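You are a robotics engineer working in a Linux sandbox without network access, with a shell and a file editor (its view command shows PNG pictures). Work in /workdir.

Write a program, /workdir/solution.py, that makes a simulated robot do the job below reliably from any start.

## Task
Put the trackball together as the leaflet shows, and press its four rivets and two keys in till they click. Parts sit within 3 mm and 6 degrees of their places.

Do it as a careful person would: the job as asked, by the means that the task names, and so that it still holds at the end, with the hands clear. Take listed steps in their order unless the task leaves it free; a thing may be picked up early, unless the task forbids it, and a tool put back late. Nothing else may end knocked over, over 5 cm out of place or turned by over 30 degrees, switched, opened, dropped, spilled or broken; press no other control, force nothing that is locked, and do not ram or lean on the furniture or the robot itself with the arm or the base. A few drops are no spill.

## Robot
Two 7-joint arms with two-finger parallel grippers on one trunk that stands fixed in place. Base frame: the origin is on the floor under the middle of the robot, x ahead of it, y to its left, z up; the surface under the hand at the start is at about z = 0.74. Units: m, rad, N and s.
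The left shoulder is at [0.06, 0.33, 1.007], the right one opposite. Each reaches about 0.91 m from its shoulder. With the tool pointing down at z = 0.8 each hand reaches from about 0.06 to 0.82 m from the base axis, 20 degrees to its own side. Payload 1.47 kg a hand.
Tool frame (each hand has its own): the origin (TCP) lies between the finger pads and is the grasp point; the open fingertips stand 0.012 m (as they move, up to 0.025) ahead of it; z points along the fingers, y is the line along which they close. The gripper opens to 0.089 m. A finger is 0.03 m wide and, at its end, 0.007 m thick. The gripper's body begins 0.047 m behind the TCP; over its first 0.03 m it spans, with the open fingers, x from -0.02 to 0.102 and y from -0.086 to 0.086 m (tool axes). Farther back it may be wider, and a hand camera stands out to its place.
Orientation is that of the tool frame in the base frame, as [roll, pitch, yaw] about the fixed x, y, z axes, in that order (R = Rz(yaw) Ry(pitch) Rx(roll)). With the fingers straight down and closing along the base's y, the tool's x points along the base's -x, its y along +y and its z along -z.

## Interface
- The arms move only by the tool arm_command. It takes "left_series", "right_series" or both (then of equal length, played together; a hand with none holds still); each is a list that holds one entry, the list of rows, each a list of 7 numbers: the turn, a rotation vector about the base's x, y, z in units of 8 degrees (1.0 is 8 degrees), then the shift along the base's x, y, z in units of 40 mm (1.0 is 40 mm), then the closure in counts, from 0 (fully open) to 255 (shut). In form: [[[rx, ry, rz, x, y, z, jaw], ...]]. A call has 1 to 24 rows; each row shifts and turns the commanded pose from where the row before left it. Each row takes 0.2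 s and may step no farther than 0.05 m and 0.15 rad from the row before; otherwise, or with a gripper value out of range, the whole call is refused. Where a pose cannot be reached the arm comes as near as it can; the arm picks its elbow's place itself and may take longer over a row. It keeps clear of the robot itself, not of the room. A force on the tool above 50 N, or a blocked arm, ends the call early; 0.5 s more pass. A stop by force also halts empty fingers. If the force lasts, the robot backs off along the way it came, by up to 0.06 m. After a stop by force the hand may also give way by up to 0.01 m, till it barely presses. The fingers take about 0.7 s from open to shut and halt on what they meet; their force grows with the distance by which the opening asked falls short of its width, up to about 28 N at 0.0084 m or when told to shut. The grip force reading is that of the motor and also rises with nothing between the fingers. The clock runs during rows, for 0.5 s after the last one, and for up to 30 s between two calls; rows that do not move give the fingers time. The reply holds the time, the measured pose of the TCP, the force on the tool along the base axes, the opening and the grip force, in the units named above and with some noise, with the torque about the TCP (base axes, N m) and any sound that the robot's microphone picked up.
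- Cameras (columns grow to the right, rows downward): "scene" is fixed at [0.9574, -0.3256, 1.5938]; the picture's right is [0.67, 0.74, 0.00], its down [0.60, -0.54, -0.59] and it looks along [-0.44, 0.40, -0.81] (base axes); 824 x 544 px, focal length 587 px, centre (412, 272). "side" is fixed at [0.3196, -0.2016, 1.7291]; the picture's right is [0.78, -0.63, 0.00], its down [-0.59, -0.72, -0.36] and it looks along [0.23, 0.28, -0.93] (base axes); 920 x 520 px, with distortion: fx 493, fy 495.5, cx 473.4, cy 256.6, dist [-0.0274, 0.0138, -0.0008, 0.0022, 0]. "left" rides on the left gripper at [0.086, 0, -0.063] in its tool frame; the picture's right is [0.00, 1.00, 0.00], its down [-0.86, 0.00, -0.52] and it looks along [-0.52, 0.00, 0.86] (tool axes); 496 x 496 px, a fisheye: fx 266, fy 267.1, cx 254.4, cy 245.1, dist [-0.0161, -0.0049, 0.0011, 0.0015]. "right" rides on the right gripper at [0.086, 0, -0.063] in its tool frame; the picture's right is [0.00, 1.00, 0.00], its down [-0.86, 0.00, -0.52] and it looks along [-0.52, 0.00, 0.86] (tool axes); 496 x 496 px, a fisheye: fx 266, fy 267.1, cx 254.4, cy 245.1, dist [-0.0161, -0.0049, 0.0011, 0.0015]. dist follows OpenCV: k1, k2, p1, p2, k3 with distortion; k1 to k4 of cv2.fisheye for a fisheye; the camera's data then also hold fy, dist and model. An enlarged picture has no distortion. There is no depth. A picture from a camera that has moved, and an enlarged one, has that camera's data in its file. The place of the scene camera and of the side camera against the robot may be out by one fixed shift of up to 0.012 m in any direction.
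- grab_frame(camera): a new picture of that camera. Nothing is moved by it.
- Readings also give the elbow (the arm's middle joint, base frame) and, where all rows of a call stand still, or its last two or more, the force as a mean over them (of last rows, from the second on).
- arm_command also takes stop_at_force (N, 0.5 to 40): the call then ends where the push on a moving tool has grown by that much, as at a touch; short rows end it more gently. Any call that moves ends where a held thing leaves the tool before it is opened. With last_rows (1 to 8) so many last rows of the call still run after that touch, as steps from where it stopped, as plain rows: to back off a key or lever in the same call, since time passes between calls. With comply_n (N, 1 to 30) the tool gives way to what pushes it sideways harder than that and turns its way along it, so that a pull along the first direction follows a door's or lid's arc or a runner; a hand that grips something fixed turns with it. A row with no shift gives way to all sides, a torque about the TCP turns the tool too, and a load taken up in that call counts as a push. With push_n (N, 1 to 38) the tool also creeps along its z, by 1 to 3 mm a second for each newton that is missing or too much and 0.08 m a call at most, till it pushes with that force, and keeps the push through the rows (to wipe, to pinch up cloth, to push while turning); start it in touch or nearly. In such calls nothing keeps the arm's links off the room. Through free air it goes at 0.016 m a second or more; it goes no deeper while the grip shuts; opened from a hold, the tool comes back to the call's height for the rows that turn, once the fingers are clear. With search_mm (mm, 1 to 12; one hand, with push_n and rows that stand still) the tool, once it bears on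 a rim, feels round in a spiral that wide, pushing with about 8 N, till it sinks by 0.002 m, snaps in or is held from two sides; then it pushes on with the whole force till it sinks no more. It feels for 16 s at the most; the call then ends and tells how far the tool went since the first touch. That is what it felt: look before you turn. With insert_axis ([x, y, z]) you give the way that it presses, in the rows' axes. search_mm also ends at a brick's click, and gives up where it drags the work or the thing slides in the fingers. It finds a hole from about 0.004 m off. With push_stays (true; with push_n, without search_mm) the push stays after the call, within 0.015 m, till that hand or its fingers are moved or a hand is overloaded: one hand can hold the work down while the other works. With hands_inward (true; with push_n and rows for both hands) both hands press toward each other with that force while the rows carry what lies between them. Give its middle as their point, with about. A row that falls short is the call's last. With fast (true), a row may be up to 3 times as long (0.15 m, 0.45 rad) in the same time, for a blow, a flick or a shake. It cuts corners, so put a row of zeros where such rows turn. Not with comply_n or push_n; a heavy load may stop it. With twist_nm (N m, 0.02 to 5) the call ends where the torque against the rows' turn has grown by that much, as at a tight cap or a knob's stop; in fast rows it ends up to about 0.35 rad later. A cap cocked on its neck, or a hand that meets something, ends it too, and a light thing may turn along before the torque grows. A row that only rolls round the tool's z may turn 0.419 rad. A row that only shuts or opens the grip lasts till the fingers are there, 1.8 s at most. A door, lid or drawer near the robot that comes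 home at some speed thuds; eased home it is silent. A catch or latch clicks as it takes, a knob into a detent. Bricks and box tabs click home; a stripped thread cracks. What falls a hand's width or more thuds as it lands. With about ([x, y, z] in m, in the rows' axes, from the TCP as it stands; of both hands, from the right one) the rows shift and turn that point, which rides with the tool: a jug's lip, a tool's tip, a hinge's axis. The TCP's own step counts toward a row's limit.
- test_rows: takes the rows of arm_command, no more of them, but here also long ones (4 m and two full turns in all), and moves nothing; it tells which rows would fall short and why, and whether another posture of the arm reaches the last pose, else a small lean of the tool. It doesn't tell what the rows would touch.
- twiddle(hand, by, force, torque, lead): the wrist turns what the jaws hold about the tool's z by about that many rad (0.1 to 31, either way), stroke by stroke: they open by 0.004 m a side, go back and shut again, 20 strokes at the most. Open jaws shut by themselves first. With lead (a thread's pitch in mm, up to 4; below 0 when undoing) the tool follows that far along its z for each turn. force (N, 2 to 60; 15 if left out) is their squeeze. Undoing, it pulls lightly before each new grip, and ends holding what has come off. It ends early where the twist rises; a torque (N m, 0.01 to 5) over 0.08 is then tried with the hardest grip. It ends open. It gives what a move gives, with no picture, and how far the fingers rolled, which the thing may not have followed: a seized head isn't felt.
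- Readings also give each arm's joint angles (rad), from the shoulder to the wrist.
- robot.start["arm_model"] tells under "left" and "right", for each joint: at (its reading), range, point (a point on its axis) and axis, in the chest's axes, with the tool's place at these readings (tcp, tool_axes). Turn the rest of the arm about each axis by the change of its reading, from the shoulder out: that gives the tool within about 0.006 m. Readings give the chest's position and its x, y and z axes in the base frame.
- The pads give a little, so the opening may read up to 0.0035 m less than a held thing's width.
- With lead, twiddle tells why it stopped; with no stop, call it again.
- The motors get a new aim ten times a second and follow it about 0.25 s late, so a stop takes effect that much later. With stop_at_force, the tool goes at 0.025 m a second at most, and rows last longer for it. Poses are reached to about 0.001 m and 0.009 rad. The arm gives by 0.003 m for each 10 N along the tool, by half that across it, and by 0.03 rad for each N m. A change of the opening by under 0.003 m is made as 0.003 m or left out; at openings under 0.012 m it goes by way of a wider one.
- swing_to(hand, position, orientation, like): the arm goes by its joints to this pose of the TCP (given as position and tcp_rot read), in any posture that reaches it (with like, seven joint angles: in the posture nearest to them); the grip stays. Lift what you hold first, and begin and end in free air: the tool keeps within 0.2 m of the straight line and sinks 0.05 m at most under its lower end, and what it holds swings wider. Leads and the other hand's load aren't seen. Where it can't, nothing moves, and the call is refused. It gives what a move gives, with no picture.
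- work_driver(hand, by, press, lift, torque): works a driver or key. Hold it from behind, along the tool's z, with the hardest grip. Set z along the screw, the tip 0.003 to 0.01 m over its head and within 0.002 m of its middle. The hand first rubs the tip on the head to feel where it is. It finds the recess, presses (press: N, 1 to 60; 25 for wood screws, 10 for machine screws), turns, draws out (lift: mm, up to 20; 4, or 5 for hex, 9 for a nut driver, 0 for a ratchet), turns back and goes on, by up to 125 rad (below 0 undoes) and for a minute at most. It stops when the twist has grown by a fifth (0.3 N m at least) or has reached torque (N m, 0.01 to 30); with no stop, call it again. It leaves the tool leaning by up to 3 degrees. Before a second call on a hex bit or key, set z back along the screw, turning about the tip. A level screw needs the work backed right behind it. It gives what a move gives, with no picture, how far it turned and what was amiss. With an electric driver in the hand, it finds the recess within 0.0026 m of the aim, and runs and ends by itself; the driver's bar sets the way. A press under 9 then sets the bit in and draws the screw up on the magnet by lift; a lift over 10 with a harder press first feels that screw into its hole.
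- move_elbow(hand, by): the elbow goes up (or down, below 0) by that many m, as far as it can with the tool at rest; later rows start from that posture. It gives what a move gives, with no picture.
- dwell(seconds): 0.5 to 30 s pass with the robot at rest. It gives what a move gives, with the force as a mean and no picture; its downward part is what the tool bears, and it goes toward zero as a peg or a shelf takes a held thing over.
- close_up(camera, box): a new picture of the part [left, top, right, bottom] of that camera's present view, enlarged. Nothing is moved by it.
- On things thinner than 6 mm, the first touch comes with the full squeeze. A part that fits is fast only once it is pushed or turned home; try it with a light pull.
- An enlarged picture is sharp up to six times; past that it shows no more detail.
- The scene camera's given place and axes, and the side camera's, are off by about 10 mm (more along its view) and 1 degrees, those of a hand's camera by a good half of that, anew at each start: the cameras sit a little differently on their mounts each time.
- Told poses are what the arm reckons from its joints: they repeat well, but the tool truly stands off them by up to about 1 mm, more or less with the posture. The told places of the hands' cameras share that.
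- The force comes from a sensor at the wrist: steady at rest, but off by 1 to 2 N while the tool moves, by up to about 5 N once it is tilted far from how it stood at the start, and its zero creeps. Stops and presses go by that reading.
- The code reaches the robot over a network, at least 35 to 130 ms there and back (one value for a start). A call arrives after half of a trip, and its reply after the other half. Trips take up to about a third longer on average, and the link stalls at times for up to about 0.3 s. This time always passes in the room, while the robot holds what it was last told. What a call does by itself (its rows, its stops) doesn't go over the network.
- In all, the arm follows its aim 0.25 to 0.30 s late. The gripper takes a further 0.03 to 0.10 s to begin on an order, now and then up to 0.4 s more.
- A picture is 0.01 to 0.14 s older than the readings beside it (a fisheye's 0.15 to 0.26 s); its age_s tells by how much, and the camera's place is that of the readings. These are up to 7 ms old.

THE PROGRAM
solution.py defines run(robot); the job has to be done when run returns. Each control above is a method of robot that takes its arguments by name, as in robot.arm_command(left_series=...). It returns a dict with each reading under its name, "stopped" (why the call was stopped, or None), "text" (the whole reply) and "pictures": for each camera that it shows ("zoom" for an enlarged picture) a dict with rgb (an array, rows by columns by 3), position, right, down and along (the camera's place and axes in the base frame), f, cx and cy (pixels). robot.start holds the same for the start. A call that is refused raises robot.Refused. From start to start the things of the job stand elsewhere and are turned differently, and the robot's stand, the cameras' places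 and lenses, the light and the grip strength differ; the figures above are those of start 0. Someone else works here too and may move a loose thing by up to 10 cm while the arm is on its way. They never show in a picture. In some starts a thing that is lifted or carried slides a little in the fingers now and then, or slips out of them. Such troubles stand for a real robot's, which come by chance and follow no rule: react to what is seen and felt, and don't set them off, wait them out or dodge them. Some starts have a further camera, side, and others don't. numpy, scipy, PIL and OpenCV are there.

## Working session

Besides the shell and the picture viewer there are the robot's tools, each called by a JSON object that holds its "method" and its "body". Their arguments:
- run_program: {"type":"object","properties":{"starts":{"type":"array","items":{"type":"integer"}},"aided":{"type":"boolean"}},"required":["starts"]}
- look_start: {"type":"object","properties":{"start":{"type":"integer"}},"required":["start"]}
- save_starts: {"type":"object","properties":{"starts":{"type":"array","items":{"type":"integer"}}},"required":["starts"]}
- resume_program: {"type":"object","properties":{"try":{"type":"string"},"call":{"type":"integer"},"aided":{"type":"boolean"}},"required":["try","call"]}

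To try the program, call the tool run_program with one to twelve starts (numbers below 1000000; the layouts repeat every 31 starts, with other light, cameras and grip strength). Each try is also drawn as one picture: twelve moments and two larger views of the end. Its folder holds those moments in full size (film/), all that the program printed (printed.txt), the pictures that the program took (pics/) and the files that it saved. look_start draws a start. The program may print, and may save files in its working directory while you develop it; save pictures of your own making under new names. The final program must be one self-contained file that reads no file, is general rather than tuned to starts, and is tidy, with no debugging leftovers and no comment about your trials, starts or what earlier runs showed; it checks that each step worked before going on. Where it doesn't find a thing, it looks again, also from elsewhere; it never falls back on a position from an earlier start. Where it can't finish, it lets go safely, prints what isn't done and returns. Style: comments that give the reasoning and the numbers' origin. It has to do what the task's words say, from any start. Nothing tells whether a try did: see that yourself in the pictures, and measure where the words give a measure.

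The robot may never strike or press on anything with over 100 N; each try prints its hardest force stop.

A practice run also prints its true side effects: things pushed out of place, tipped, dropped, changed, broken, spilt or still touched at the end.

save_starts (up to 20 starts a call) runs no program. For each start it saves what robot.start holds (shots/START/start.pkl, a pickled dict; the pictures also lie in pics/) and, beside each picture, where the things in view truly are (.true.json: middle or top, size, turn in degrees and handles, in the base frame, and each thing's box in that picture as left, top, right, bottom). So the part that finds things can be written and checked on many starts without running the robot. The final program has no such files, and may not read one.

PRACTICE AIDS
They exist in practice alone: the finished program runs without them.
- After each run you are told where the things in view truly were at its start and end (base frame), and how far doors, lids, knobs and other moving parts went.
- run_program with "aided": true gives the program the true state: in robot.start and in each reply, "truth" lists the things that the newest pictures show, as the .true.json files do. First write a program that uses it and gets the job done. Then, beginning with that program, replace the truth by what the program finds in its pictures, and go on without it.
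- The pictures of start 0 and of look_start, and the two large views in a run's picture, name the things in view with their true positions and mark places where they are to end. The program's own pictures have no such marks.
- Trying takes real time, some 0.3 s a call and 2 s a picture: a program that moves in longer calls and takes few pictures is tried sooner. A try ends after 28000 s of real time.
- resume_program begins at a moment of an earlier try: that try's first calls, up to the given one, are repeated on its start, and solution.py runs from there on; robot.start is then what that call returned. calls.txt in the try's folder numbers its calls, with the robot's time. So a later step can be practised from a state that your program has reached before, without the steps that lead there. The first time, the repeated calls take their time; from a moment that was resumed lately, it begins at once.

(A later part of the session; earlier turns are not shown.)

```bash
cd /workdir && cat src/h_plan.py
```

```text
# ----------------------------------------------------------------------------------------------
# Planning: ways to grip each part, and which of them fit where it lies and where it is to go.
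# ----------------------------------------------------------------------------------------------

# One finger's collision points, from the middle of its pad's tip edge: first the pad's corners.
FINGER = np.array([(x, y, z) for x in (-15, 15) for y in (0, 7) for z in (0, -PAD_LENGTH)]
                  + [(x, 13, z) for x in (-11, 11) for z in (-9, -PAD_LENGTH)]
                  + [(x, y, 0) for x in np.linspace(-15, 15, 16) for y in (0, 3.5, 7)]
                  + [(x, y, z) for x in (-15, 15) for y in (0, 7) for z in np.arange(-2, -PAD_LENGTH, -2.5)]
                  + [(x, 7, -4.5) for x in np.linspace(-12, 12, 7)]
                  + [(x, 13, -9) for x in np.linspace(-11, 11, 9)]
                  + [(x, 13, z) for x in (-11, 0, 11) for z in np.arange(-13, -PAD_LENGTH, -4)]
                  + [(x, 0, z) for x in (-8, 0, 8) for z in (-6, -13, -21, -29)], np.float32)
CORNERS = 12
# Balls (x, y, z, r) round the gripper's body, the box on its one side, the camera and the wrist.
BODY = np.array([(4, y, z, 29) for y in (-30, 0, 30) for z in (-70, -100)]
                + [(0, y, -140, 43) for y in (-16, 16)] + [(0, 0, z, 52) for z in (-185, -235)]
                + [(-40, 0, z, 23) for z in (-85, -105)] + [(92, 0, -74, 30), (60, 0, -105, 26)], np.float32)
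ARM_R, BERTH = 60.0, 20.0                         # a swinging arm keeps this berth from everything
PLAY = 4.5                                        # by how much the open jaws are wider than the part
BACK_OFF = 60.0                                   # from here the camera sees the part past the fingertips
APPROACH = (0, 12, 30, BACK_OFF)                  # the way in is checked at these steps, each under a finger's length
HOVER = 38.0                                      # over its seat, every part clears all that is in the housing
LEAST_CLEARANCE = 0.25                            # a last resort: the hand is placed to about 0.5 mm
LOW_Z = 20.0                                      # the least height at which the fingertips carry a part
CRUISE_Z = 150.0                                  # a swing may sink by 50, and a part hangs 35 under the tips


def finger_points(gaps, count=None):
    """Both fingers' points in the tool's frame, for each of the openings."""
    points = FINGER[:count] + np.stack([0 * gaps, gaps / 2, tip_of(gaps)], -1)[:, None].astype(np.float32)
    return np.concatenate([points, points * np.float32([1, -1, 1])], 1)


def body_balls(gaps):
    """The BODY and the links, which run from each finger's root to a knuckle 60 to 86 mm out."""
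    root = np.stack([0 * gaps, gaps / 2 + 6, tip_of(gaps) - 44, 0 * gaps + 16], -1)[:, None]
    knuckle = np.stack([0 * gaps, 44 + 0.3 * gaps, 0 * gaps - 55, 0 * gaps + 20], -1)[:, None]
    links = root + np.array([0, 0.33, 0.67, 1])[:, None] * (knuckle - root)
    return np.concatenate([np.tile(BODY, (len(gaps), 1, 1)), links, links * (1, -1, 1, 1)], 1)


def distance_to(things, points, within):
    """The points' distances from the table, the wall and the things; exact where it is less than `within`."""
    result = np.minimum(points[..., 2] - TABLE_Z, points[..., 1] - WALL_Y)
    for thing in things:
        local = apply(inv(thing.T), points)
        near = ((local > thing.solid.hull.min(0) - within) & (local < thing.solid.hull.max(0) + within)).all(-1)
        result[near] = np.minimum(result[near], thing.solid.distance(local[near]))
    return result


def arm_balls(hand, postures, gap):
    """For each of the postures, balls (x, y, z, r) in the base frame: six each along the arm's column, upper
    arm, elbow (whose motor stands out sideways) and forearm, then those round the hand and what it holds."""
    tools, joints, axes = hand.arm.forward(postures)
    shoulder, elbow, wrist, bulge = joints[:, [1]], joints[:, [3]], joints[:, [5]], ARM_R * axes[:, [3]]
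    links = ((shoulder - 270 * Z, shoulder), (shoulder, elbow), (elbow - bulge, elbow + bulge), (elbow, wrist))
    balls = np.vstack([body_balls(np.array([gap]))[0], [(0, 0, 10, 25 + gap / 2)]])
    if hand.load:
        balls = np.vstack([balls, np.pad(apply(inv(hand.grip), hand.load.solid.hull), ((0, 0), (0, 1)))])
    places = np.hstack([a + np.linspace(0, 1, 6)[:, None] * (b - a) for a, b in links] + [apply(tools, balls[:, :3])])
    return np.dstack([places, np.tile(np.r_[np.full(24, ARM_R), balls[:, 3]], (len(postures), 1))])


def arm_room(hand, postures, things, gap):
    """For each of the postures, the room (mm) round the arm from its elbow on and beside the other,
    parked arm; and the room round the hand with what it holds."""
    balls = arm_balls(hand, postures, gap)[:, 12:]
    places, radii = balls[..., :3], balls[..., 3]
    room = distance_to(things, apply(hand.base, places), 100) - radii
    beside = (norm(places[:, :, None] - hand.neighbour[:, :3], axis=3) - hand.neighbour[:, 3]).min(2) - radii
    return np.minimum(room[:, :12].min(1), beside.min(1)), room[:, 12:].min(1)


class Room:
    """The free space round a place, on a 1 mm grid. Whatever lies under a thing counts as filled, so
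    a hand that has room can always go straight up."""
    AMPLE, HALF, TOP = 5, 100, 100

    def __init__(self, things, centre):
        self.things, self.low = things, np.r_[np.round(centre[:2]) - self.HALF, TABLE_Z - 2]
        shape = np.array([2 * self.HALF, 2 * self.HALF, self.TOP])
        field = np.tile(np.minimum(np.arange(self.TOP) - 2, self.AMPLE).astype(np.float32), (*shape[:2], 1))
        for thing in things:
            for (body, holes), hull in zip(thing.solid.bodies, thing.solid.hulls):
                corners = apply(thing.T, hull) - self.low
                first = np.maximum(corners.min(0) - self.AMPLE, 0).astype(int)
                last = np.minimum(corners.max(0) + self.AMPLE + 2, shape).astype(int)
                for x in range(first[0], last[0] if (last > first).all() else 0, 16):
                    block = np.s_[x:min(x + 16, last[0]), first[1]:last[1], first[2]:last[2]]
                    local = apply(inv(thing.T), np.moveaxis(np.mgrid[block], 0, -1) + self.low)
                    distance = np.max([body.distance(local)] + [-hole.distance(local) for hole in holes], 0)
                    field[block] = np.minimum(field[block], distance)
        self.field = np.minimum.accumulate(field[..., ::-1], 2)[..., ::-1]

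    def at(self, points):
        return map_coordinates(self.field, np.moveaxis(points - self.low, -1, 0), order=1, mode="nearest")

    def clearance(self, tools, gaps):
        """The least room (mm, AMPLE at most) round the hand at each of the tool poses. The quick
        tests come first, and weed out most poses."""
        result = np.full(len(tools), float(self.AMPLE))
        for test in ("corners", "body", "fingers"):
            left = np.nonzero(result > 0)[0]
            for some in np.split(left, range(500, len(left), 500)):
                if test == "body":
                    balls = body_balls(gaps[some])
                    room = distance_to(self.things, apply(tools[some], balls[..., :3]), 60) - balls[..., 3]
                else:
                    room = self.at(apply(tools[some], finger_points(gaps[some], CORNERS if test == "corners" else None)))
                result[some] = np.minimum(result[some], room.min(1))
        return result


class Grips:
    """Poses of the tool in a part's frame, the part's width between the pads, and how poor each hold is."""

    def __init__(self, entries):
        self.T, self.width, self.cost = (np.array(column) for column in zip(*entries))
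        self.limit = np.inf                       # the most that a grip and its hold at a site may cost


def patch(x, z):
    """Points 1 mm apart over the ranges x and z of the plane midway between the pads."""
    return np.array([(a, 0, b) for a in np.linspace(*x, int(x[1] - x[0]) + 1) for b in np.linspace(*z, int(z[1] - z[0]) + 1)])


def pinch(solid, frame, width, contact, cost=0.0, pitches=range(0, 360, 15)):
    """Grips that close along the frame's y on the `contact` points, with the tool pitched about y
    and the pads set deeper or aside. A hold is better the farther inside the pads' edges the contact
    lies, and the wider it is spread against turning."""
    entries = []
    for pitch in pitches:
        x, _, z = apply(turn(Y, -pitch), contact).T
        for depth in [d for d in (3.5, 5, 7, 10, 14, 19) if d < np.ptp(z) + 8]:
            for aside in x[z < z.min() + depth].mean() + np.arange(-12, 13, 2):
                inside = np.minimum(z.min() + depth - z, 15 - np.abs(x - aside))
                if inside.max() >= 2.9:
                    breadth = np.sqrt(x[inside > 0.5].var() + z[inside > 0.5].var())
                    entries.append((frame @ turn(Y, pitch) @ shift(aside, 0, z.min() + depth - tip_of(width)), width,
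                                    cost + 8 / min(inside.max(), 9) + 4 / (min(breadth, 6) + 1)))
    # The fingers must meet the part on the contact alone, and pass it on their way in.
    tools, fits = np.array([entry[0] for entry in entries]), True
    for gap, back, least in [(width + 0.6, 0, 0.1)] + [(width + PLAY, back, 1.0) for back in (0, 7, 15)]:
        fits &= solid.distance(apply(tools @ shift(z=-back), finger_points(np.array([gap]))[0])).min(1) > least
    return [entry for entry, good in zip(entries, fits) if good]


def both_ways(entries):
    """Each grip also with the camera on the other side."""
    return entries + [(T @ turn(Z, 180), width, cost) for T, width, cost in entries]


def cover_grips():
    """The cover is too wide for the jaws. They take the bridge between the key holes, each pad with one
    corner in a hole, or else reach through the ball's hole and pinch from there to an outer wall."""
    entries = []
    for pitch, depth in itertools.product(range(-50, 51, 10), (4.5, 6, 8)):
        slope = np.radians(max(abs(pitch), 1))
        # Where the top of the cover cuts the pad, measured level from the pad's lowest corner.
        short, long = depth * np.tan(slope), min(depth / np.tan(slope), 30 / np.cos(slope) - depth * np.tan(slope))
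        half, side = (short + long) / 2, 1 if pitch >= 0 else -1
        dipped = shift(side * (long - short) / 2, 0, COVER_HEIGHT - depth) @ turn(Y, 180 + pitch) @ shift(15 * side)
        cost = 2 + 8 / depth
        if half < 9.6:
            entries.append((shift(-51) @ dipped @ shift(z=-tip_of(29.8)), 29.8, cost))
        for yaw, wall in ((0, 79), (90, 81), (180, 71), (270, 65)):
            rim = np.sqrt(27.5 ** 2 - half ** 2)
            entries.append((BALL_XY @ turn(Z, yaw) @ shift(y=(wall + rim) / 2) @ dipped @ shift(z=-tip_of(wall - rim)),
                            wall - rim, cost))
    return both_ways(entries)


@functools.cache
def grips_of(name):
    solid, across_x = KINDS[name].solid, turn(Z, 90)
    if name in ("encoder", "idler"):
        # A roller is best held by its ends: it cannot roll away, and the jaws centre it lengthwise.
        end = 24.0 if name == "encoder" else 17.1
        disc = patch((-7, 7), (-7, 7))
        entries = both_ways(pinch(solid, shift((end - 17.1) / 2) @ across_x, end + 17.1, disc[norm(disc, axis=1) < 7.5], pitches=[180]))
        entries += pinch(solid, np.eye(4), 16, np.vstack([patch((-17, -12), (0, 0)), patch((12, 17), (0, 0))]), 4, range(120, 241, 15))
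        if name == "encoder":
            # In a tight place there may be room only round its wheel: across that, or on the faces of its rim.
            entries += pinch(solid, np.eye(4), 26, patch((22, 24), (0, 0)), 6, range(105, 256, 15))
            entries += both_ways(pinch(solid, shift(23) @ across_x, 2, patch((-4, 4), (9, 13)), 7, [180]))
    elif name == "sensor":
        entries = both_ways(pinch(solid, across_x, 22, np.vstack([patch((0, 0), (-9, 16)), patch((-5, 5), (-16, -9))]))
                            + pinch(solid, shift(y=-2), 5.6, patch((-7, 7), (4.5, 14.5)), 1)
                            + pinch(solid, np.eye(4), 10, patch((-11, 11), (-16, -9)), 1))
    elif name == "switch":
        entries = (pinch(solid, np.eye(4), 12, patch((-10, 10), (-10, 6))) + pinch(solid, across_x, 20, patch((-6, 6), (-10, 6)))
                   + both_ways(pinch(solid, shift(z=-2) @ turn(X, 90), 16, patch((4, 10), (-6, 6)), 3)))
    elif name == "key":
        entries = pinch(solid, np.eye(4), 28, patch((-18, 18), (3, 5))) + pinch(solid, across_x, 36, patch((-14, 14), (3, 5)))
    elif name == "rivet":
        # It is put in by its head; by its stem or its ends it can be got out of a tight place.
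        # Where its head hides its stem from the camera, a swivel in the fingers cannot be seen.
        head = pinch(solid, np.eye(4), 14, patch((0, 0), (3.5, 11)), pitches=range(0, 360, 10))
        entries = ([(T, width, cost + 5 * (angle(apply(T, CAMERA), Z) < 30)) for T, width, cost in head]
                   + pinch(solid, np.eye(4), 5.9, patch((0, 0), (-8, 3)), 3, range(-90, 91, 15))
                   + both_ways(pinch(solid, turn(X, 90), 23, patch((0, 0), (0, 0)), 3, [270])))
    elif name == "ball":
        entries = pinch(solid, np.eye(4), 2 * BALL_R, patch((0, 0), (0, 0)), pitches=[180])
    else:
        entries = cover_grips()
    return Grips(entries)


def raised(T, height=CRUISE_Z):
    """The tool's pose moved straight up or down till its fingertips are at the height."""
    return shift(z=height - apply(T, 25 * Z)[2]) @ T


class Site:
    """A part's possible poses at one place, and the cost [hand, grip, pose] of holding it so: for little
    room, a poor view, a leaning tool and a stretched arm; infinite where it cannot be done."""

    def __init__(self, hands, room, grips, poses, taking, extra=0.0):
        self.hands, self.room, self.poses, self.taking, self.postures = hands, room, poses, taking, {}
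        self.tools = poses[None].astype(np.float32) @ grips.T[:, None].astype(np.float32)
        lean = angle(self.tools[..., :3, 2], -Z)
        spare = np.array([hand.spare_reach(self.tools) for hand in hands])
        wanted = (lean < 68) & (spare.max(0) > 8)
        if not taking:
            # The open jaws leave straight up, so they have to stand level.
            wanted &= np.abs(self.tools[..., 2, 1]) < 0.2
        tools, width = self.tools[wanted], np.broadcast_to(grips.width[:, None], wanted.shape)[wanted]
        least = room.clearance(tools, width)
        for back in APPROACH if taking else (0,):
            free = least > LEAST_CLEARANCE
            least[free] = np.minimum(least[free], room.clearance(tools[free] @ shift(z=-back), width[free] + PLAY))
        # A seat is placed better than a loose part and what stands round it, by some half a millimetre.
        cramped = np.where(least > LEAST_CLEARANCE, 3 / np.maximum(least - 0.5 * taking, 0.1), np.inf)
        # The camera should look down by 30 degrees or more, and see a loose part past all else.
        place, over = poses[:, :3, 3].mean(0), tools @ shift(z=-BACK_OFF) if taking else shift(z=HOVER) @ tools
        sight = unit(apply(over, CAMERA[None])[:, 0] - place)
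        hidden = taking & (room.at(place + np.arange(12, 80, 3)[:, None, None] * sight).min(0) < 0.5)
        cost = np.full(wanted.shape, np.inf)
        cost[wanted] = cramped + 10 * np.maximum(0.5 - sight[:, 2], 0) + 15 * hidden
        self.cost = np.where(spare > 8, extra + cost + (lean / 40) ** 2 + 25 / np.maximum(spare, 1), np.inf)
        self.onward = 0.0                         # for each pose, what it costs to go on from there

    def offers(self, grips):
        """The costs of the holds that keep within the grips' limit."""
        return np.where(self.cost + grips.cost[:, None] < grips.limit, self.cost + self.onward, np.inf)

    def only(self, k):
        """The site with its k-th pose alone."""
        site = copy.copy(self)
        site.poses, site.tools, site.cost, site.postures = self.poses[k:k + 1], self.tools[:, k:k + 1], self.cost[..., k:k + 1], {}
        return site

    def confirm(self, h, g, k):
        """Whether the arm has a posture for this; if not, all holds with the same turn are struck out."""
        hand, tool = self.hands[h], self.tools[g, k].astype(float)
        if (h, g, k) not in self.postures:
            self.postures[h, g, k] = descent(hand, tool, BACK_OFF * self.taking, self.room.things)
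        if self.postures[h, g, k] is None:
            self.cost[h][np.abs(self.tools - self.tools[g, k])[..., :3, :3].max((2, 3)) < 0.05] = np.inf
        return self.postures[h, g, k] is not None


def descent(hand, tool, back, things):
    """The arm's posture at cruising height from which it can come straight down, and then by `back`
    along the tool, to this pose, with its joints well off their stops and the arm in the free."""
    path = inv(hand.base) @ np.array([tool, tool @ shift(z=-back), raised(tool @ shift(z=-back))])
    for posture in hand.postures(tool)[:2]:
        q, reached = hand.arm.solve(path, np.tile(posture, (3, 1)), 25)
        arm, body = arm_room(hand, q, things, 60.0)
        if reached.all() and hand.arm.off_stops(q) > 0.12 and np.ptp(q, axis=0).max() < 0.9 and min(*arm, body[2]) > BERTH:
            return q[2]
    return None


class Hold:
    """One choice out of a Site."""

    def __init__(self, site, grips, h, g, k):
        self.hand, self.pose, self.posture = site.hands[h], site.poses[k], site.postures[h, g, k]
        self.grip, self.width, self.room = grips.T[g], grips.width[g], site.room
        self.tool, self.cost = site.tools[g, k].astype(float), site.cost[h, g, k] + grips.cost[g] / 2


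def choose(grips, *sites):
    """The cheapest hand and grip that serve at all the sites, as one Hold for each; or None."""
    while True:
        offers = [site.offers(grips) for site in sites]
        total = grips.cost + sum(offer.min(2) for offer in offers)
        h, g = np.unravel_index(total.argmin(), total.shape)
        if np.isinf(total[h, g]):
            return None
        picks = [offer[h, g].argmin() for offer in offers]
        if all(site.confirm(h, g, k) for site, k in zip(sites, picks)):
            return [Hold(site, grips, h, g, k) for site, k in zip(sites, picks)]


# For a part at the end of the arms' reach, the tool may be off a grip by a roll and a pitch (degrees). Each degree of
# roll gains some 4 mm, and is well within the pads' friction; the pitches fill in between the grips' own steps.
SLANTS = list(itertools.product((0, 7, -7, 14, -14), (0, 5, -5)))


def lying_site(hands, room, grips, part, slant, failed):
    """The holds on a loose part, with the tool off each grip by the slant. It rolls about the one
    fingertip so that the other goes deeper. Holds within some 20 mm and 20 degrees of the `failed` ones cost more."""
    askew, (roll, pitch) = copy.copy(grips), slant
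    tips = np.array([shift(0, -np.sign(roll) * width / 2, tip_of(width) - 3) for width in grips.width])
    askew.T = grips.T @ tips @ turn(X, roll) @ turn(Y, pitch) @ inv(tips)
    touching = part.solid.distance(apply(askew.T, finger_points(grips.width + PLAY))).min(1) < 0.6 * any(slant)
    site = Site(hands, room, askew, part.T @ part.kind.twins, True, np.where(touching, np.inf, 0.2 * abs(roll))[:, None])
    for hold in failed:
        site.cost += 8 * np.exp(-(((site.tools - hold.tool) * (2, 2, 2, 0.05)) ** 2).sum((2, 3)))
    return site


def opening_for(part, hold):
    """The opening for the way in. A fingertip that comes in 2 mm aside would nudge the part away, so the
    room is shared out between the part and what stands round it."""
    tools, crowding, least = np.array([hold.tool @ shift(z=-back) for back in APPROACH]), {}, np.inf
    for opening in hold.width + PLAY + np.arange(0, 6, 1.5):
        gaps = np.full(len(tools), opening)
        own = part.solid.distance(apply(inv(part.T) @ tools, finger_points(gaps))).min()
        least = min(least, hold.room.clearance(tools, gaps).min())
        crowding[opening] = 1 / max(own, 0.01) + 1 / max(least, 0.01)
    return min(crowding, key=crowding.get)


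def seat_site(hands, room, grips, kind, seat):
    poses = np.vstack([shift(z=drop) @ seat @ kind.twins for drop in kind.drops])
    return Site(hands, room, grips, poses, False, 0.3 * np.repeat(kind.drops, len(kind.twins)))


# What points up when a part is laid down to be taken for its seat: its top, unless told here. An encoder
# leans by 7 degrees on its wheel. A rivet rests on its head's rim and its tip, which lifts the head by 17.
READY = {"rivet": (1, 0, 0.31), "encoder": (0.12, 0, 1)}
# Other stable ways to lie, for a part that cannot be turned so far in one go. A key leans on its flange.
BETWEEN = {"rivet": [X], "key": [(1, 0, 0.27), (0, 1, 0.27)], "switch": [X, Y], "sensor": [Y]}


def free_spots(part, others):
    """A few places on the board with room round them, at its near edge and on the part's side if may be."""
    spots = np.array([(x, y, 0) for x in range(-145, 100, 15) for y in range(-285, 290, 15)], float)
    room = distance_to([thing for thing in others if thing.solid is not BOARD], spots + 90 * Z, 200)
    for thing in others:
        if thing.solid is not BOARD:
            room = np.minimum(room, thing.solid.distance(apply(inv(thing.T), spots + 5 * Z)))
    merit = np.minimum(room - part.kind.size, 50) - 0.06 * norm(spots - (-130, 0.6 * part.middle[1], 0), axis=1)
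    merit[BOARD.distance(spots + np.sign(spots) * 0.6 * part.kind.size) > 0] = -np.inf
    for _ in range(4):
        spot = spots[merit.argmax()]
        merit[norm(spots - spot, axis=1) < 70] = -np.inf
        yield spot


def plan_rest(hands, grips, part, others, source, goal):
    """Holds for laying the part down so that it can then be taken for the goal, or failing that, so that it
    can then be laid down that way. Without a goal, for laying it anywhere else."""
    kind = part.kind
    for spot in free_spots(part, others):
        if goal is None and norm((spot - part.middle)[:2]) < 60:
            continue
        room, target = Room(others, spot), goal
        for ups in ([READY.get(kind.name, Z)], [part.T[2, :3]] + BETWEEN.get(kind.name, [])):
            poses = np.array([pose(spot) @ turn(Z, yaw) @ kind.lying(up) for up in ups for yaw in range(0, 360, 15)])
            poses = poses[distance_to(others, apply(shift(z=6) @ poses, part.solid.face[::5, :3]), 10).min(1) > 4]
            if not len(poses):
                break
            rest = Site(hands, room, grips, poses, True)
            first, second = ((grips.cost[:, None] + site.offers(grips).min(2)[..., None] + rest.offers(grips)).min((0, 1))
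                             for site in (source, target or source))
            for k in [k for k in np.argsort(first + second)[:8] if np.isfinite(first + second)[k]]:
                holds = choose(grips, source, rest.only(k))
                if holds and (target is None or choose(grips, rest.only(k), target)):
                    return holds
            if target:
                rest.onward, target = second, rest
    return None
```

```bash
cd /workdir; grep -h -i "refus" runs/035_*/log.txt runs/034_*/log.txt runs/035_*/calls.txt 2>/dev/null | cut -c1-330 | sed 's/[0-9.]\+/N/g' | sort | uniq -c | sort -rn | head -12
```

```text
     97     REFUSED the right hand's swing_to was refused: it found no way there; nothing moved
     53     REFUSED the left hand's swing_to was refused: it found no way there; nothing moved
```

```bash
cd /workdir && cat dev.py | head -120; cat r8.py; cat t56.py
```

```text
# development helpers, appended to the sources
import pickle,time,types
np.set_printoptions(precision=2,suppress=True,linewidth=170)
def pack(v): return dict(rgb=v.rgb,T=v.T,told=v.told,f=v.f,cx=v.middle[0]+.5,cy=v.middle[1]+.5,gain=v.gain,screens=[(2*abs(s.prisms[1].T[1,3])-7,T) for s,T in v.screens[:1]])
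def unpack(d):
    v=View(d,d['T'],d['gain'],[(gripper(round(g*2)/2),T) for g,T in d['screens']]); v.told=d['told']; return v
def overlay(v,items,size=None,crop=None):
    im=(255*(v.rgb/255.)**.75).astype('u1'); k=1; o=np.zeros(2)
    if crop is not None:
        u=v.project(crop[0]); r=crop[1]*v.f/norm(crop[0]-v.eye); k=size/(2*r); o=u-r
        im=cv2.warpAffine(im,np.array([[k,0,-o[0]*k],[0,k,-o[1]*k]]),(size,size),flags=cv2.INTER_CUBIC)
    elif size: k=size/im.shape[1]; o=np.full(2,-.5+.5/k); im=cv2.resize(im,None,fx=k,fy=k,interpolation=cv2.INTER_AREA)
    for j,(s,T) in enumerate(items):
        P=apply(T,s.outline(apply(inv(T),v.eye))[0])
        for u in (v.project(P)-o)*k:
            if abs(u).max()<5000: cv2.circle(im,tuple(np.round(u*16).astype(int)),11,[(255,0,255),(0,255,255),(255,60,0)][j%3],-1,cv2.LINE_AA,4)
    return im
def sheet(ims,out,cols):
    ims=list(ims)
    while len(ims)%cols: ims.append(ims[0]*0)
    cv2.imwrite(out,np.vstack([np.hstack(ims[i:i+cols]) for i in range(0,len(ims),cols)])[...,::-1])
def resumed(robot,run):
    D=pickle.load(open(f'/workdir/runs/{run}/log.pkl','rb')); now=dict(robot.start)
    class Rb:
        start=D['start']
        def __getattr__(s,k): return getattr(robot,k)
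    c=Job(Rb()); c.hands[0].readings.update({k:v for k,v in now.items() if k!='pictures'})
    for h,(b,m) in zip(c.hands,D['cal']): h.base,h.mount=b,m
    c.views=[unpack(d) for d in D['views']]
    for v in c.views: balance(v)
    c.things=[Thing(solid,np.eye(4)) for solid in (HOUSING,BOARD,FIXTURES)]+find_tray(c.views)+find_leaflet(c.views)
    c.hands[0].gain,c.hands[1].gain=c.views[0].gain,c.views[-1].gain
    return c

IMS=[]
def jpack(v):
    d=pack(v); d['rgb']=cv2.imencode('.jpg',v.rgb,[1,97,cv2.IMWRITE_JPEG_SAMPLING_FACTOR,cv2.IMWRITE_JPEG_SAMPLING_FACTOR_444])[1]; return d
def junpack(d):
    d=dict(d); d['rgb']=cv2.imdecode(d['rgb'],1); return unpack(d)
def state_of(c):
    return dict(things=[(t.kind.name if t.kind else SOLIDS.index(t.solid),t.T,t.quality,t.seat) for t in c.things],done={k:c.things.index(t) for k,t in c.placed.items()},
        hands=[(h.base,h.mount,h.gain,h.closure,h in c.parked) for h in c.hands],failed={k:[(h.grip,h.tool) for h in v] for k,v in c.failed.items()},pressed=set(c.pressed),heard=dict(c.heard),
        loads=[(c.things.index(h.load) if h.load in c.things else None,h.grip,h.width) for h in c.hands],readings=dict(c.hands[0].readings,arm_model=None,pictures=None,text=None))
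def record(tag,c,**d):
    with open('rec.pkl','ab') as f: pickle.dump(dict(tag=tag,call=CALLS[0],state=state_of(c),**d),f)
def trace():
    """wraps the sources with prints, pictures and records"""
    import resource,builtins
    LOG=open('log.txt','w')
    def log(*a): builtins.print(*a,file=LOG,flush=True)
    def tee(*a): log(*a); builtins.print(*[str(x)[:110] for x in a])
    globals()['print']=tee
    DAB=[]
    play,look=Hand.play,Hand.look
    def r1(a): return np.round(a,1).tolist()
    def play2(h,rows,**o):
        r=play(h,rows,**o)
        if FEEL: DAB.append((o.get('stop_at_force',0),bool(r['stopped']),h.tool[:3,3]-FEEL[0][:3,3],np.array(rows)[:,3:6].sum(0)*40,r[h.side+'_ft_force']))
        elif r['stopped']:
            st=(r['stopped'] or '').split('): ')[-1]; st='FORCE' if 'changed by as much' in st else st[:70]
            log(f"    [{CALLS[0]}]",'search' if 'search_mm' in o else o.get('stop_at_force',''),st,'tip',r1(apply(h.tool,tip_of(h.gap)*Z)),'gap',round(h.gap,1))
        return r
    Hand.play=play2
    def wrap(name,after,before=None):
        f=getattr(Job,name)
        def g(c,*a,**k):
            pre=before(c,*a) if before else None
            try: r=f(c,*a,**k)
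            except Trouble as e: r=e
            after(c,r,pre,*a)
            if isinstance(r,Trouble): raise r
            return r
        setattr(Job,name,g)
    def shot(v,items):
        im=overlay(v,items,300); im=cv2.copyMakeBorder(im[:300],0,max(300-len(im),0),0,0,0); n=N[0]; N[0]+=1
        cv2.putText(im,str(n),(3,18),0,.6,(0,255,0),2)
        if n%20==0: IMS.clear()
        IMS.append(im); sheet(IMS,f'steps{n//20}.jpg',5); return n
    N=[0]; LAST=[]; FEEL=[]
    def look2(h,*a):
        h.last=look(h,*a); LAST.append(h.last); del LAST[:-4]; return h.last
    Hand.look=look2
    def grip_after(c,r,pre,h,v):
        record('grip',c,view=jpack(v),side=h.side,pre=pre)
        log('  held',r1(gap_between(inv(pre),inv(h.grip))*[1,1,1,57,57,57]),round(match(h.load.solid,h.held,[v],()),2),'pic',shot(v,[(h.load.solid,h.held)]))
    wrap('measure_grip',grip_after,lambda c,h,v:h.grip.copy())
    def took(c,r,pre,part,hold):
        h=hold.hand; T=fit(part.solid,part.T,[h.last],FINE[:5],screens_of(c.others(part)),(part.T,firmness((0.6,0.6,0.12),1.5)))
        record('take',c,view=jpack(h.last),side=h.side,part=(part.kind.name,part.T),tool=hold.tool)
        log('  took',part.kind.name,r1(part.middle),h.side,round(hold.width,1),'gap',round(h.gap,1),'lean',round(angle(hold.tool[:3,2],-Z)),'cost',round(hold.cost,1),'match',round(match(part.solid,T,[h.last],screens_of(c.others(part))),2),'of',round(part.quality,2),'off',r1(T[:3,3]-part.T[:3,3]),'pic',shot(h.last,[(part.solid,T)]),r or '')
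    wrap('take',took)
    def audited(c,r,pre,h):
        record('audit',c,views=[jpack(v) for v in LAST[-3:]],pre=pre[1]); cov=8 in pre[0]
        log('  audit',' '.join(f"{k}:{p.quality:.2f}/{o[0]:.1f},{o[1]:.1f},{o[2]:.0f}" for k,p in pre[0].items() if not(cov and k<8) for o in [off_seat(p,level(pre[2].T if k>8 else c.things[0].T)@STEPS[k][1])]),'base',r1(gap_between(np.eye(4),pre[2].T)[[0,1,5]]*[1,1,57]),'pic',shot(LAST[-2],[(p.solid,p.T) for k,p in pre[0].items() if not(cov and k<8)]))
    reg=Job.register
    def register(c,v,screens=()):
        M=reg(c,v,screens)
        if len(screens): log('  register',r1(gap_between(c.bearer().T,M@c.bearer().T)[[0,1,2,5]]*[1,1,1,57]))
        return M
    Job.register=register
    wrap('audit',audited,lambda c,h:(dict(c.placed),state_of(c),c.bearer()))
    def announce(c,step,*a):
        log('==',step,STEPS[step][0],*a,'t',round(c.hands[0].readings['time_s']),'call',CALLS[0],'cpu',round(time.process_time()),'MB',resource.getrusage(0).ru_maxrss//1024); record('step',c,step=step)
    wrap('place',lambda *a:0,announce); wrap('press_home',lambda *a:0,announce)
    call0=Hand.call
    def call(h,*a,**k):
        try: r=call0(h,*a,**k)
        except Refusal as e: log('    REFUSED',str(e)[:200]); raise
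        finally: CALLS[0]+=1
        for l in (r.get('text') or '').split('\n'):
            if 'leant' in l or 'struck' in l or 'bump' in l: log(f'    [{CALLS[0]}] CONTACT',l)
        if r.get('heard'): log(f'    [{CALLS[0]}] HEARD',r['heard'],'tip',r1(apply(h.tool,tip_of(h.gap)*Z)))
        return r
    Hand.call=call
    def felt(c,r,pre,h,home,drop,sight):
        FEEL.clear(); a=unit(sight*(1,1,0)); M=np.array([a,np.cross(Z,a),Z])
        record('feel',c,side=h.side,kind=pre[0],home=home,drop=drop,sight=sight,dabs=list(DAB),ok=r is True,grip=pre[1])
        show=[f"{'!' if f>10 else ''}{'%.1f,%.1f,%.1f'%tuple(M@p)}{'' if s else '~'}" for f,s,p,_,_ in DAB[1:]]
        log('  feel',r,len(show),'drop',round(drop,1),'lean',round(angle(home[:3,2],-Z)),'|',' '.join(show if len(show)<9 else show[:4]+['..']+show[-4:]))
    wrap('feel_in',felt,lambda c,h,home,*a:(FEEL.append(home),DAB.clear(),(h.load.kind.name,h.grip.copy()))[2])
def run(robot):
    c=Job(robot); W=sorted(pickle.load(open('/workdir/v/ways2.pkl','rb')),key=lambda w:w[0]); LOG=open('log.txt','w')
    right=c.hands[1]; seed = np.r_[right.joints[:6], 0][None]
    right.swing(np.r_[right.arm.solve(right.arm.forward(seed)[0], seed)[0][0, :6], right.joints[6]])
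    for h in c.hands: h.swing(PARKED); h.set_opening(20)
    last=None
    for n,(side,P,q) in enumerate(W):
        h=c.hands[side=='right']
        if last is not None and last is not h: last.move(shift(z=60)@last.tool); last.swing(PARKED)
        elif last: h.move(shift(z=60)@h.tool)
        last=h
        try:
            top=shift(z=60)@P[0]; h.swing(h.arm.solve(top,q[:1],30)[0][0],top); h.move(P[0])
        except Trouble as e: print(n,e,file=LOG); continue
        rows=h.rows(list(P[1:]),130)
        if n<3: print(robot.test_rows(**{side+'_series':[rows[:24]]}),file=LOG)
        t0=h.readings['time_s']; print(n,side,len(P),len(rows),'start',h.joints,'plan',q[0],file=LOG)
        for k in range(1,len(P),12):
            r=h.move(*P[k:k+12],speed=130); j=min(k+11,len(P)-1)
            print('   ',h.joints,'dq',h.joints-q[j],'err',gap_between(h.tool,P[j])[:3].round(1),r['stopped'] or '',file=LOG,flush=True)
        print('    t',round(h.readings['time_s']-t0,1),file=LOG)
import glob,re
for f in sorted(glob.glob('runs/0[23][459]_start*/log.txt')):
    L=open(f).read().split('\n'); calls=open(f.replace('log.txt','calls.txt')).read().split('\n')
    for i,l in enumerate(L):
        if l.startswith('Step') and ('left the tool' in l or 'not rightly' in l):
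            j=max(k for k in range(i) if L[k].startswith('  took'))
            print(f[5:16],' '.join(L[j].split()[1:9]),'|',' ; '.join(x.strip()[:70] for x in L[j+1:i] if 'HEARD' in x or 'left the' in x),'|','SLIP' if 'left the' in l else 'NOTRIGHT','|',' '.join(x.strip()[:90] for x in L[i+1:i+4] if 'stock' in x))
```

```bash
cd /workdir && python3 t56.py | cut -c1-230; sed -n 1,12p runs/035_start66/calls.txt | cut -c1-200; grep -n "swing_to" runs/035_start66/calls.txt | sed -n 30,36p | cut -c1-260
```

```text
029_start46 sensor [-114.5, 194.0, 11.1] left 5.6 gap 5.6 | [224] HEARD thud tip [-118.5, 159.1, 123.6] ; laid down [-144.6, 118.6, 16.0] lean 30 the left arm did not get there | SLIP | stock 4 gone [] new sen[-86,243,7]0.62/74
029_start46 rivet [-144.2, -31.3, 6.9] right 14.0 gap 13.6 |  | NOTRIGHT | stock 4 gone [] new stock 8 gone [] new
029_start46 rivet [-68.6, -0.6, 63.8] left 14.0 gap 14.1 |  | NOTRIGHT | stock 4 gone [] new stock 8 gone [] new riv[43,-133,7]0.64/89
029_start47 encoder [-119.3, 282.2, 10.6] left 41.1 gap 40.8 | [84] HEARD thud tip [37.5, 53.1, 154.5] | SLIP | stock 4 gone [] new enc[39,48,18]0.73/8
029_start47 encoder [38.9, 48.3, 18.5] left 41.1 gap 11.5 |  | NOTRIGHT | stock 4 gone [] new enc[27,63,26]0.77/161
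029_start49 encoder [154.4, 290.3, 0.7] left 41.1 gap 32.5 |  | NOTRIGHT | stock 4 gone [] new enc[153,281,10]0.56/90
029_start49 idler [14.0, 146.3, 8.2] left 34.2 gap 0.0 |  | NOTRIGHT | stock 4 gone [] new idl[15,148,8]0.66/1
029_start49 switch [-45.0, 210.0, 10.6] left 12 gap 12.1 | [417] HEARD thud tip [-42.6, 144.8, 151.4] | SLIP | stock 4 gone [] new swi[-7,175,10]0.70/90
029_start49 key [-127.1, -212.0, 9.8] left 28 gap 27.9 | [822] HEARD thud tip [-96.5, -135.5, 152.7] | SLIP | stock 4 gone [] new key[-156,-131,10]0.66/0
029_start53 encoder [112.9, 30.4, 10.4] left 41.1 gap 11.6 |  | NOTRIGHT | stock 4 gone [] new enc[112,24,10]0.60/7
029_start53 rivet [-138.8, -243.5, 7.4] right 14.0 gap 0.0 |  | NOTRIGHT | stock 4 gone ['rivet'] new riv[-131,-270,12]0.76/179 riv[-122,-301,7]0.65/90
029_start54 cover [30.0, -205.2, 16.8] right 29.8 gap 0.0 |  | NOTRIGHT | stock 4 gone ['rivet', 'rivet', 'rivet'] new cov[29,-205,16]0.86/0 riv[48,-100,7]0.65/90 r
034_start55 encoder [131.8, 204.7, 5.8] left 41.1 gap 0.0 |  | NOTRIGHT | stock 4 gone [] new enc[133,203,6]0.67/8
034_start56 rivet [3.7, -210.8, 6.9] right 14.0 gap 0.0 |  | NOTRIGHT | stock 4 gone [] new riv[6,-209,7]0.69/89
034_start57 rivet [-144.3, -31.3, 5.5] left 14.0 gap 0.0 |  | NOTRIGHT | stock 4 gone [] new riv[-136,-31,5]0.60/72
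034_start59 key [-139.1, -165.0, 9.8] left 28 gap 0.0 |  | NOTRIGHT | stock 4 gone [] new key[-142,-72,11]0.68/1
034_start60 idler [130.7, 36.2, 3.6] left 16.0 gap 0.0 |  | NOTRIGHT | stock 4 gone [] new idl[136,30,-2]0.58/1
034_start61 switch [145.3, 48.4, -3.6] left 16 gap 0.0 |  | NOTRIGHT | stock 4 gone [] new swi[152,4,-4]0.83/90
034_start62 rivet [-144.3, -61.3, 5.5] left 14.0 gap 0.0 |  | NOTRIGHT | stock 4 gone [] new riv[-132,-71,8]0.74/90
034_start62 rivet [-144.3, -46.3, 5.5] left 14.0 gap 0.0 |  | NOTRIGHT | stock 4 gone [] new riv[-142,-51,6]0.68/72
034_start62 rivet [-142.1, -50.9, 5.6] left 14.0 gap 0.0 |  | NOTRIGHT | stock 4 gone [] new riv[-142,-50,6]0.75/72
034_start62 rivet [-142.3, -49.6, 6.1] left 14.0 gap 13.2 | [717] HEARD thud tip [63.5, 61.5, 88.8] | NOTRIGHT | stock 4 gone [] new riv[144,33,2]0.70/180
034_start62 rivet [-145.4, 16.5, 6.9] right 14.0 gap 0.0 |  | NOTRIGHT | stock 4 gone [] new riv[-127,-41,6]0.70/72
034_start62 rivet [-144.3, -31.3, 5.5] left 14.0 gap 13.6 | [808] HEARD thud tip [-111.3, -25.5, 140.9] | SLIP | stock 4 gone [] new riv[-138,-115,6]0.76/72
035_start66 encoder [-64.8, 382.8, 0.8] left 41.1 gap 40.8 | [85] HEARD thud tip [27.2, 185.3, 148.5] | SLIP | stock 4 gone [] new enc[17,148,11]0.70/8
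035_start66 rivet [3.7, -195.8, 6.9] right 14.0 gap 14.0 | [436] HEARD thud tip [-140.4, -44.3, 150.4] ; laid down [-143.8, -45.7, 5.5] lean 17 the right arm did not get there | SLIP | stock 4 gone [] new stock 8 gone [] new
035_start67 idler [-149.1, 261.9, 7.8] left 34.2 gap 0.0 |  | NOTRIGHT | stock 4 gone [] new idl[-74,217,8]0.66/0
035_start67 switch [115.0, 162.1, 10.2] left 12 gap 12.0 | [293] HEARD thud tip [86.9, 143.9, 138.5] | SLIP | stock 4 gone [] new swi[119,43,6]0.80/90
035_start71 switch [105.0, 258.0, 10.4] left 20 gap 20.0 | [283] HEARD thud tip [47.9, 105.5, 158.3] | SLIP | stock 4 gone [] new swi[55,161,6]0.75/90
035_start71 switch [55.4, 161.2, 6.1] left 16 gap 15.9 | [312] 6.0 the held thing left the tool; the commanded pose is now the  | NOTRIGHT | stock 4 gone [] new swi[-117,89,6]0.77/90
035_start71 cover [36.5, -180.1, 16.9] right 55.1 gap 54.4 | [472] HEARD thud tip [24.8, -125.7, 151.2] | SLIP | stock 4 gone [] new cov[11,-167,17]0.85/0
035_start71 rivet [-119.4, -238.9, 7.2] left 14.0 gap 13.7 |  | NOTRIGHT | stock 4 gone [] new riv[-61,63,55]0.81/1
035_start72 rivet [6.4, -195.4, 5.5] right 14.0 gap 14.3 |  | NOTRIGHT | stock 4 gone [] new riv[170,172,3]0.80/179
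035_start72 rivet [169.8, 172.2, 3.1] left 5.9 gap 0.0 |  | NOTRIGHT | stock 4 gone [] new riv[171,173,2]0.68/180
035_start73 rivet [-87.8, -115.7, 6.9] right 14.0 gap 13.7 | [399] HEARD thud tip [-108.4, 134.2, 110.3] | SLIP | stock 4 gone [] new riv[23,94,6]0.77/72
035_start73 rivet [23.5, 94.3, 5.9] left 14.0 gap 14.1 | [524] HEARD thud tip [-131.8, 58.8, 149.9] ; laid down [-143.6, 59.6, 5.5] lean 7 the left arm did not get there (s | SLIP | stock 4 gone [] new stock 8 gone [] new riv[-274
035_start89 switch [-155.0, 126.0, 10.3] left 12 gap 0.0 |  | NOTRIGHT | stock 4 gone [] new swi[-153,125,11]0.70/0
035_start89 rivet [-144.6, -76.4, 5.5] left 14.0 gap 0.0 |  | NOTRIGHT | stock 4 gone [] new riv[-139,-80,6]0.73/71
035_start89 rivet [-144.8, -90.1, 7.6] left 14.0 gap 0.0 |  | NOTRIGHT | stock 4 gone [] new riv[-140,-90,6]0.75/72
035_start91 idler [130.8, 36.1, 3.3] left 16.0 gap 0.0 |  | NOTRIGHT | stock 4 gone [] new idl[168,42,-1]0.57/1
035_start93 switch [-212.3, -36.1, -0.2] right 12 gap 0.0 |  | NOTRIGHT | stock 4 gone [] new swi[-194,-98,0]0.60/1 stock 8 gone [] new key[-18,-329,6]0.55/20
1 2.2 s swing_to
2 3.9 s swing_to
3 10.0 s swing_to
4 11.4 s dwell
5 11.4 s close_up
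6 11.6 s close_up
7 11.7 s close_up
8 11.9 s close_up
9 13.9 s swing_to
10 15.3 s dwell
11 15.4 s close_up
12 15.5 s close_up
156:156 223.3 s swing_to
159:159 227.1 s swing_to
162:162 235.7 s swing_to
163:163 242.4 s swing_to
173:173 256.6 s swing_to
184:184 272.9 s swing_to
187:187 277.8 s swing_to
```

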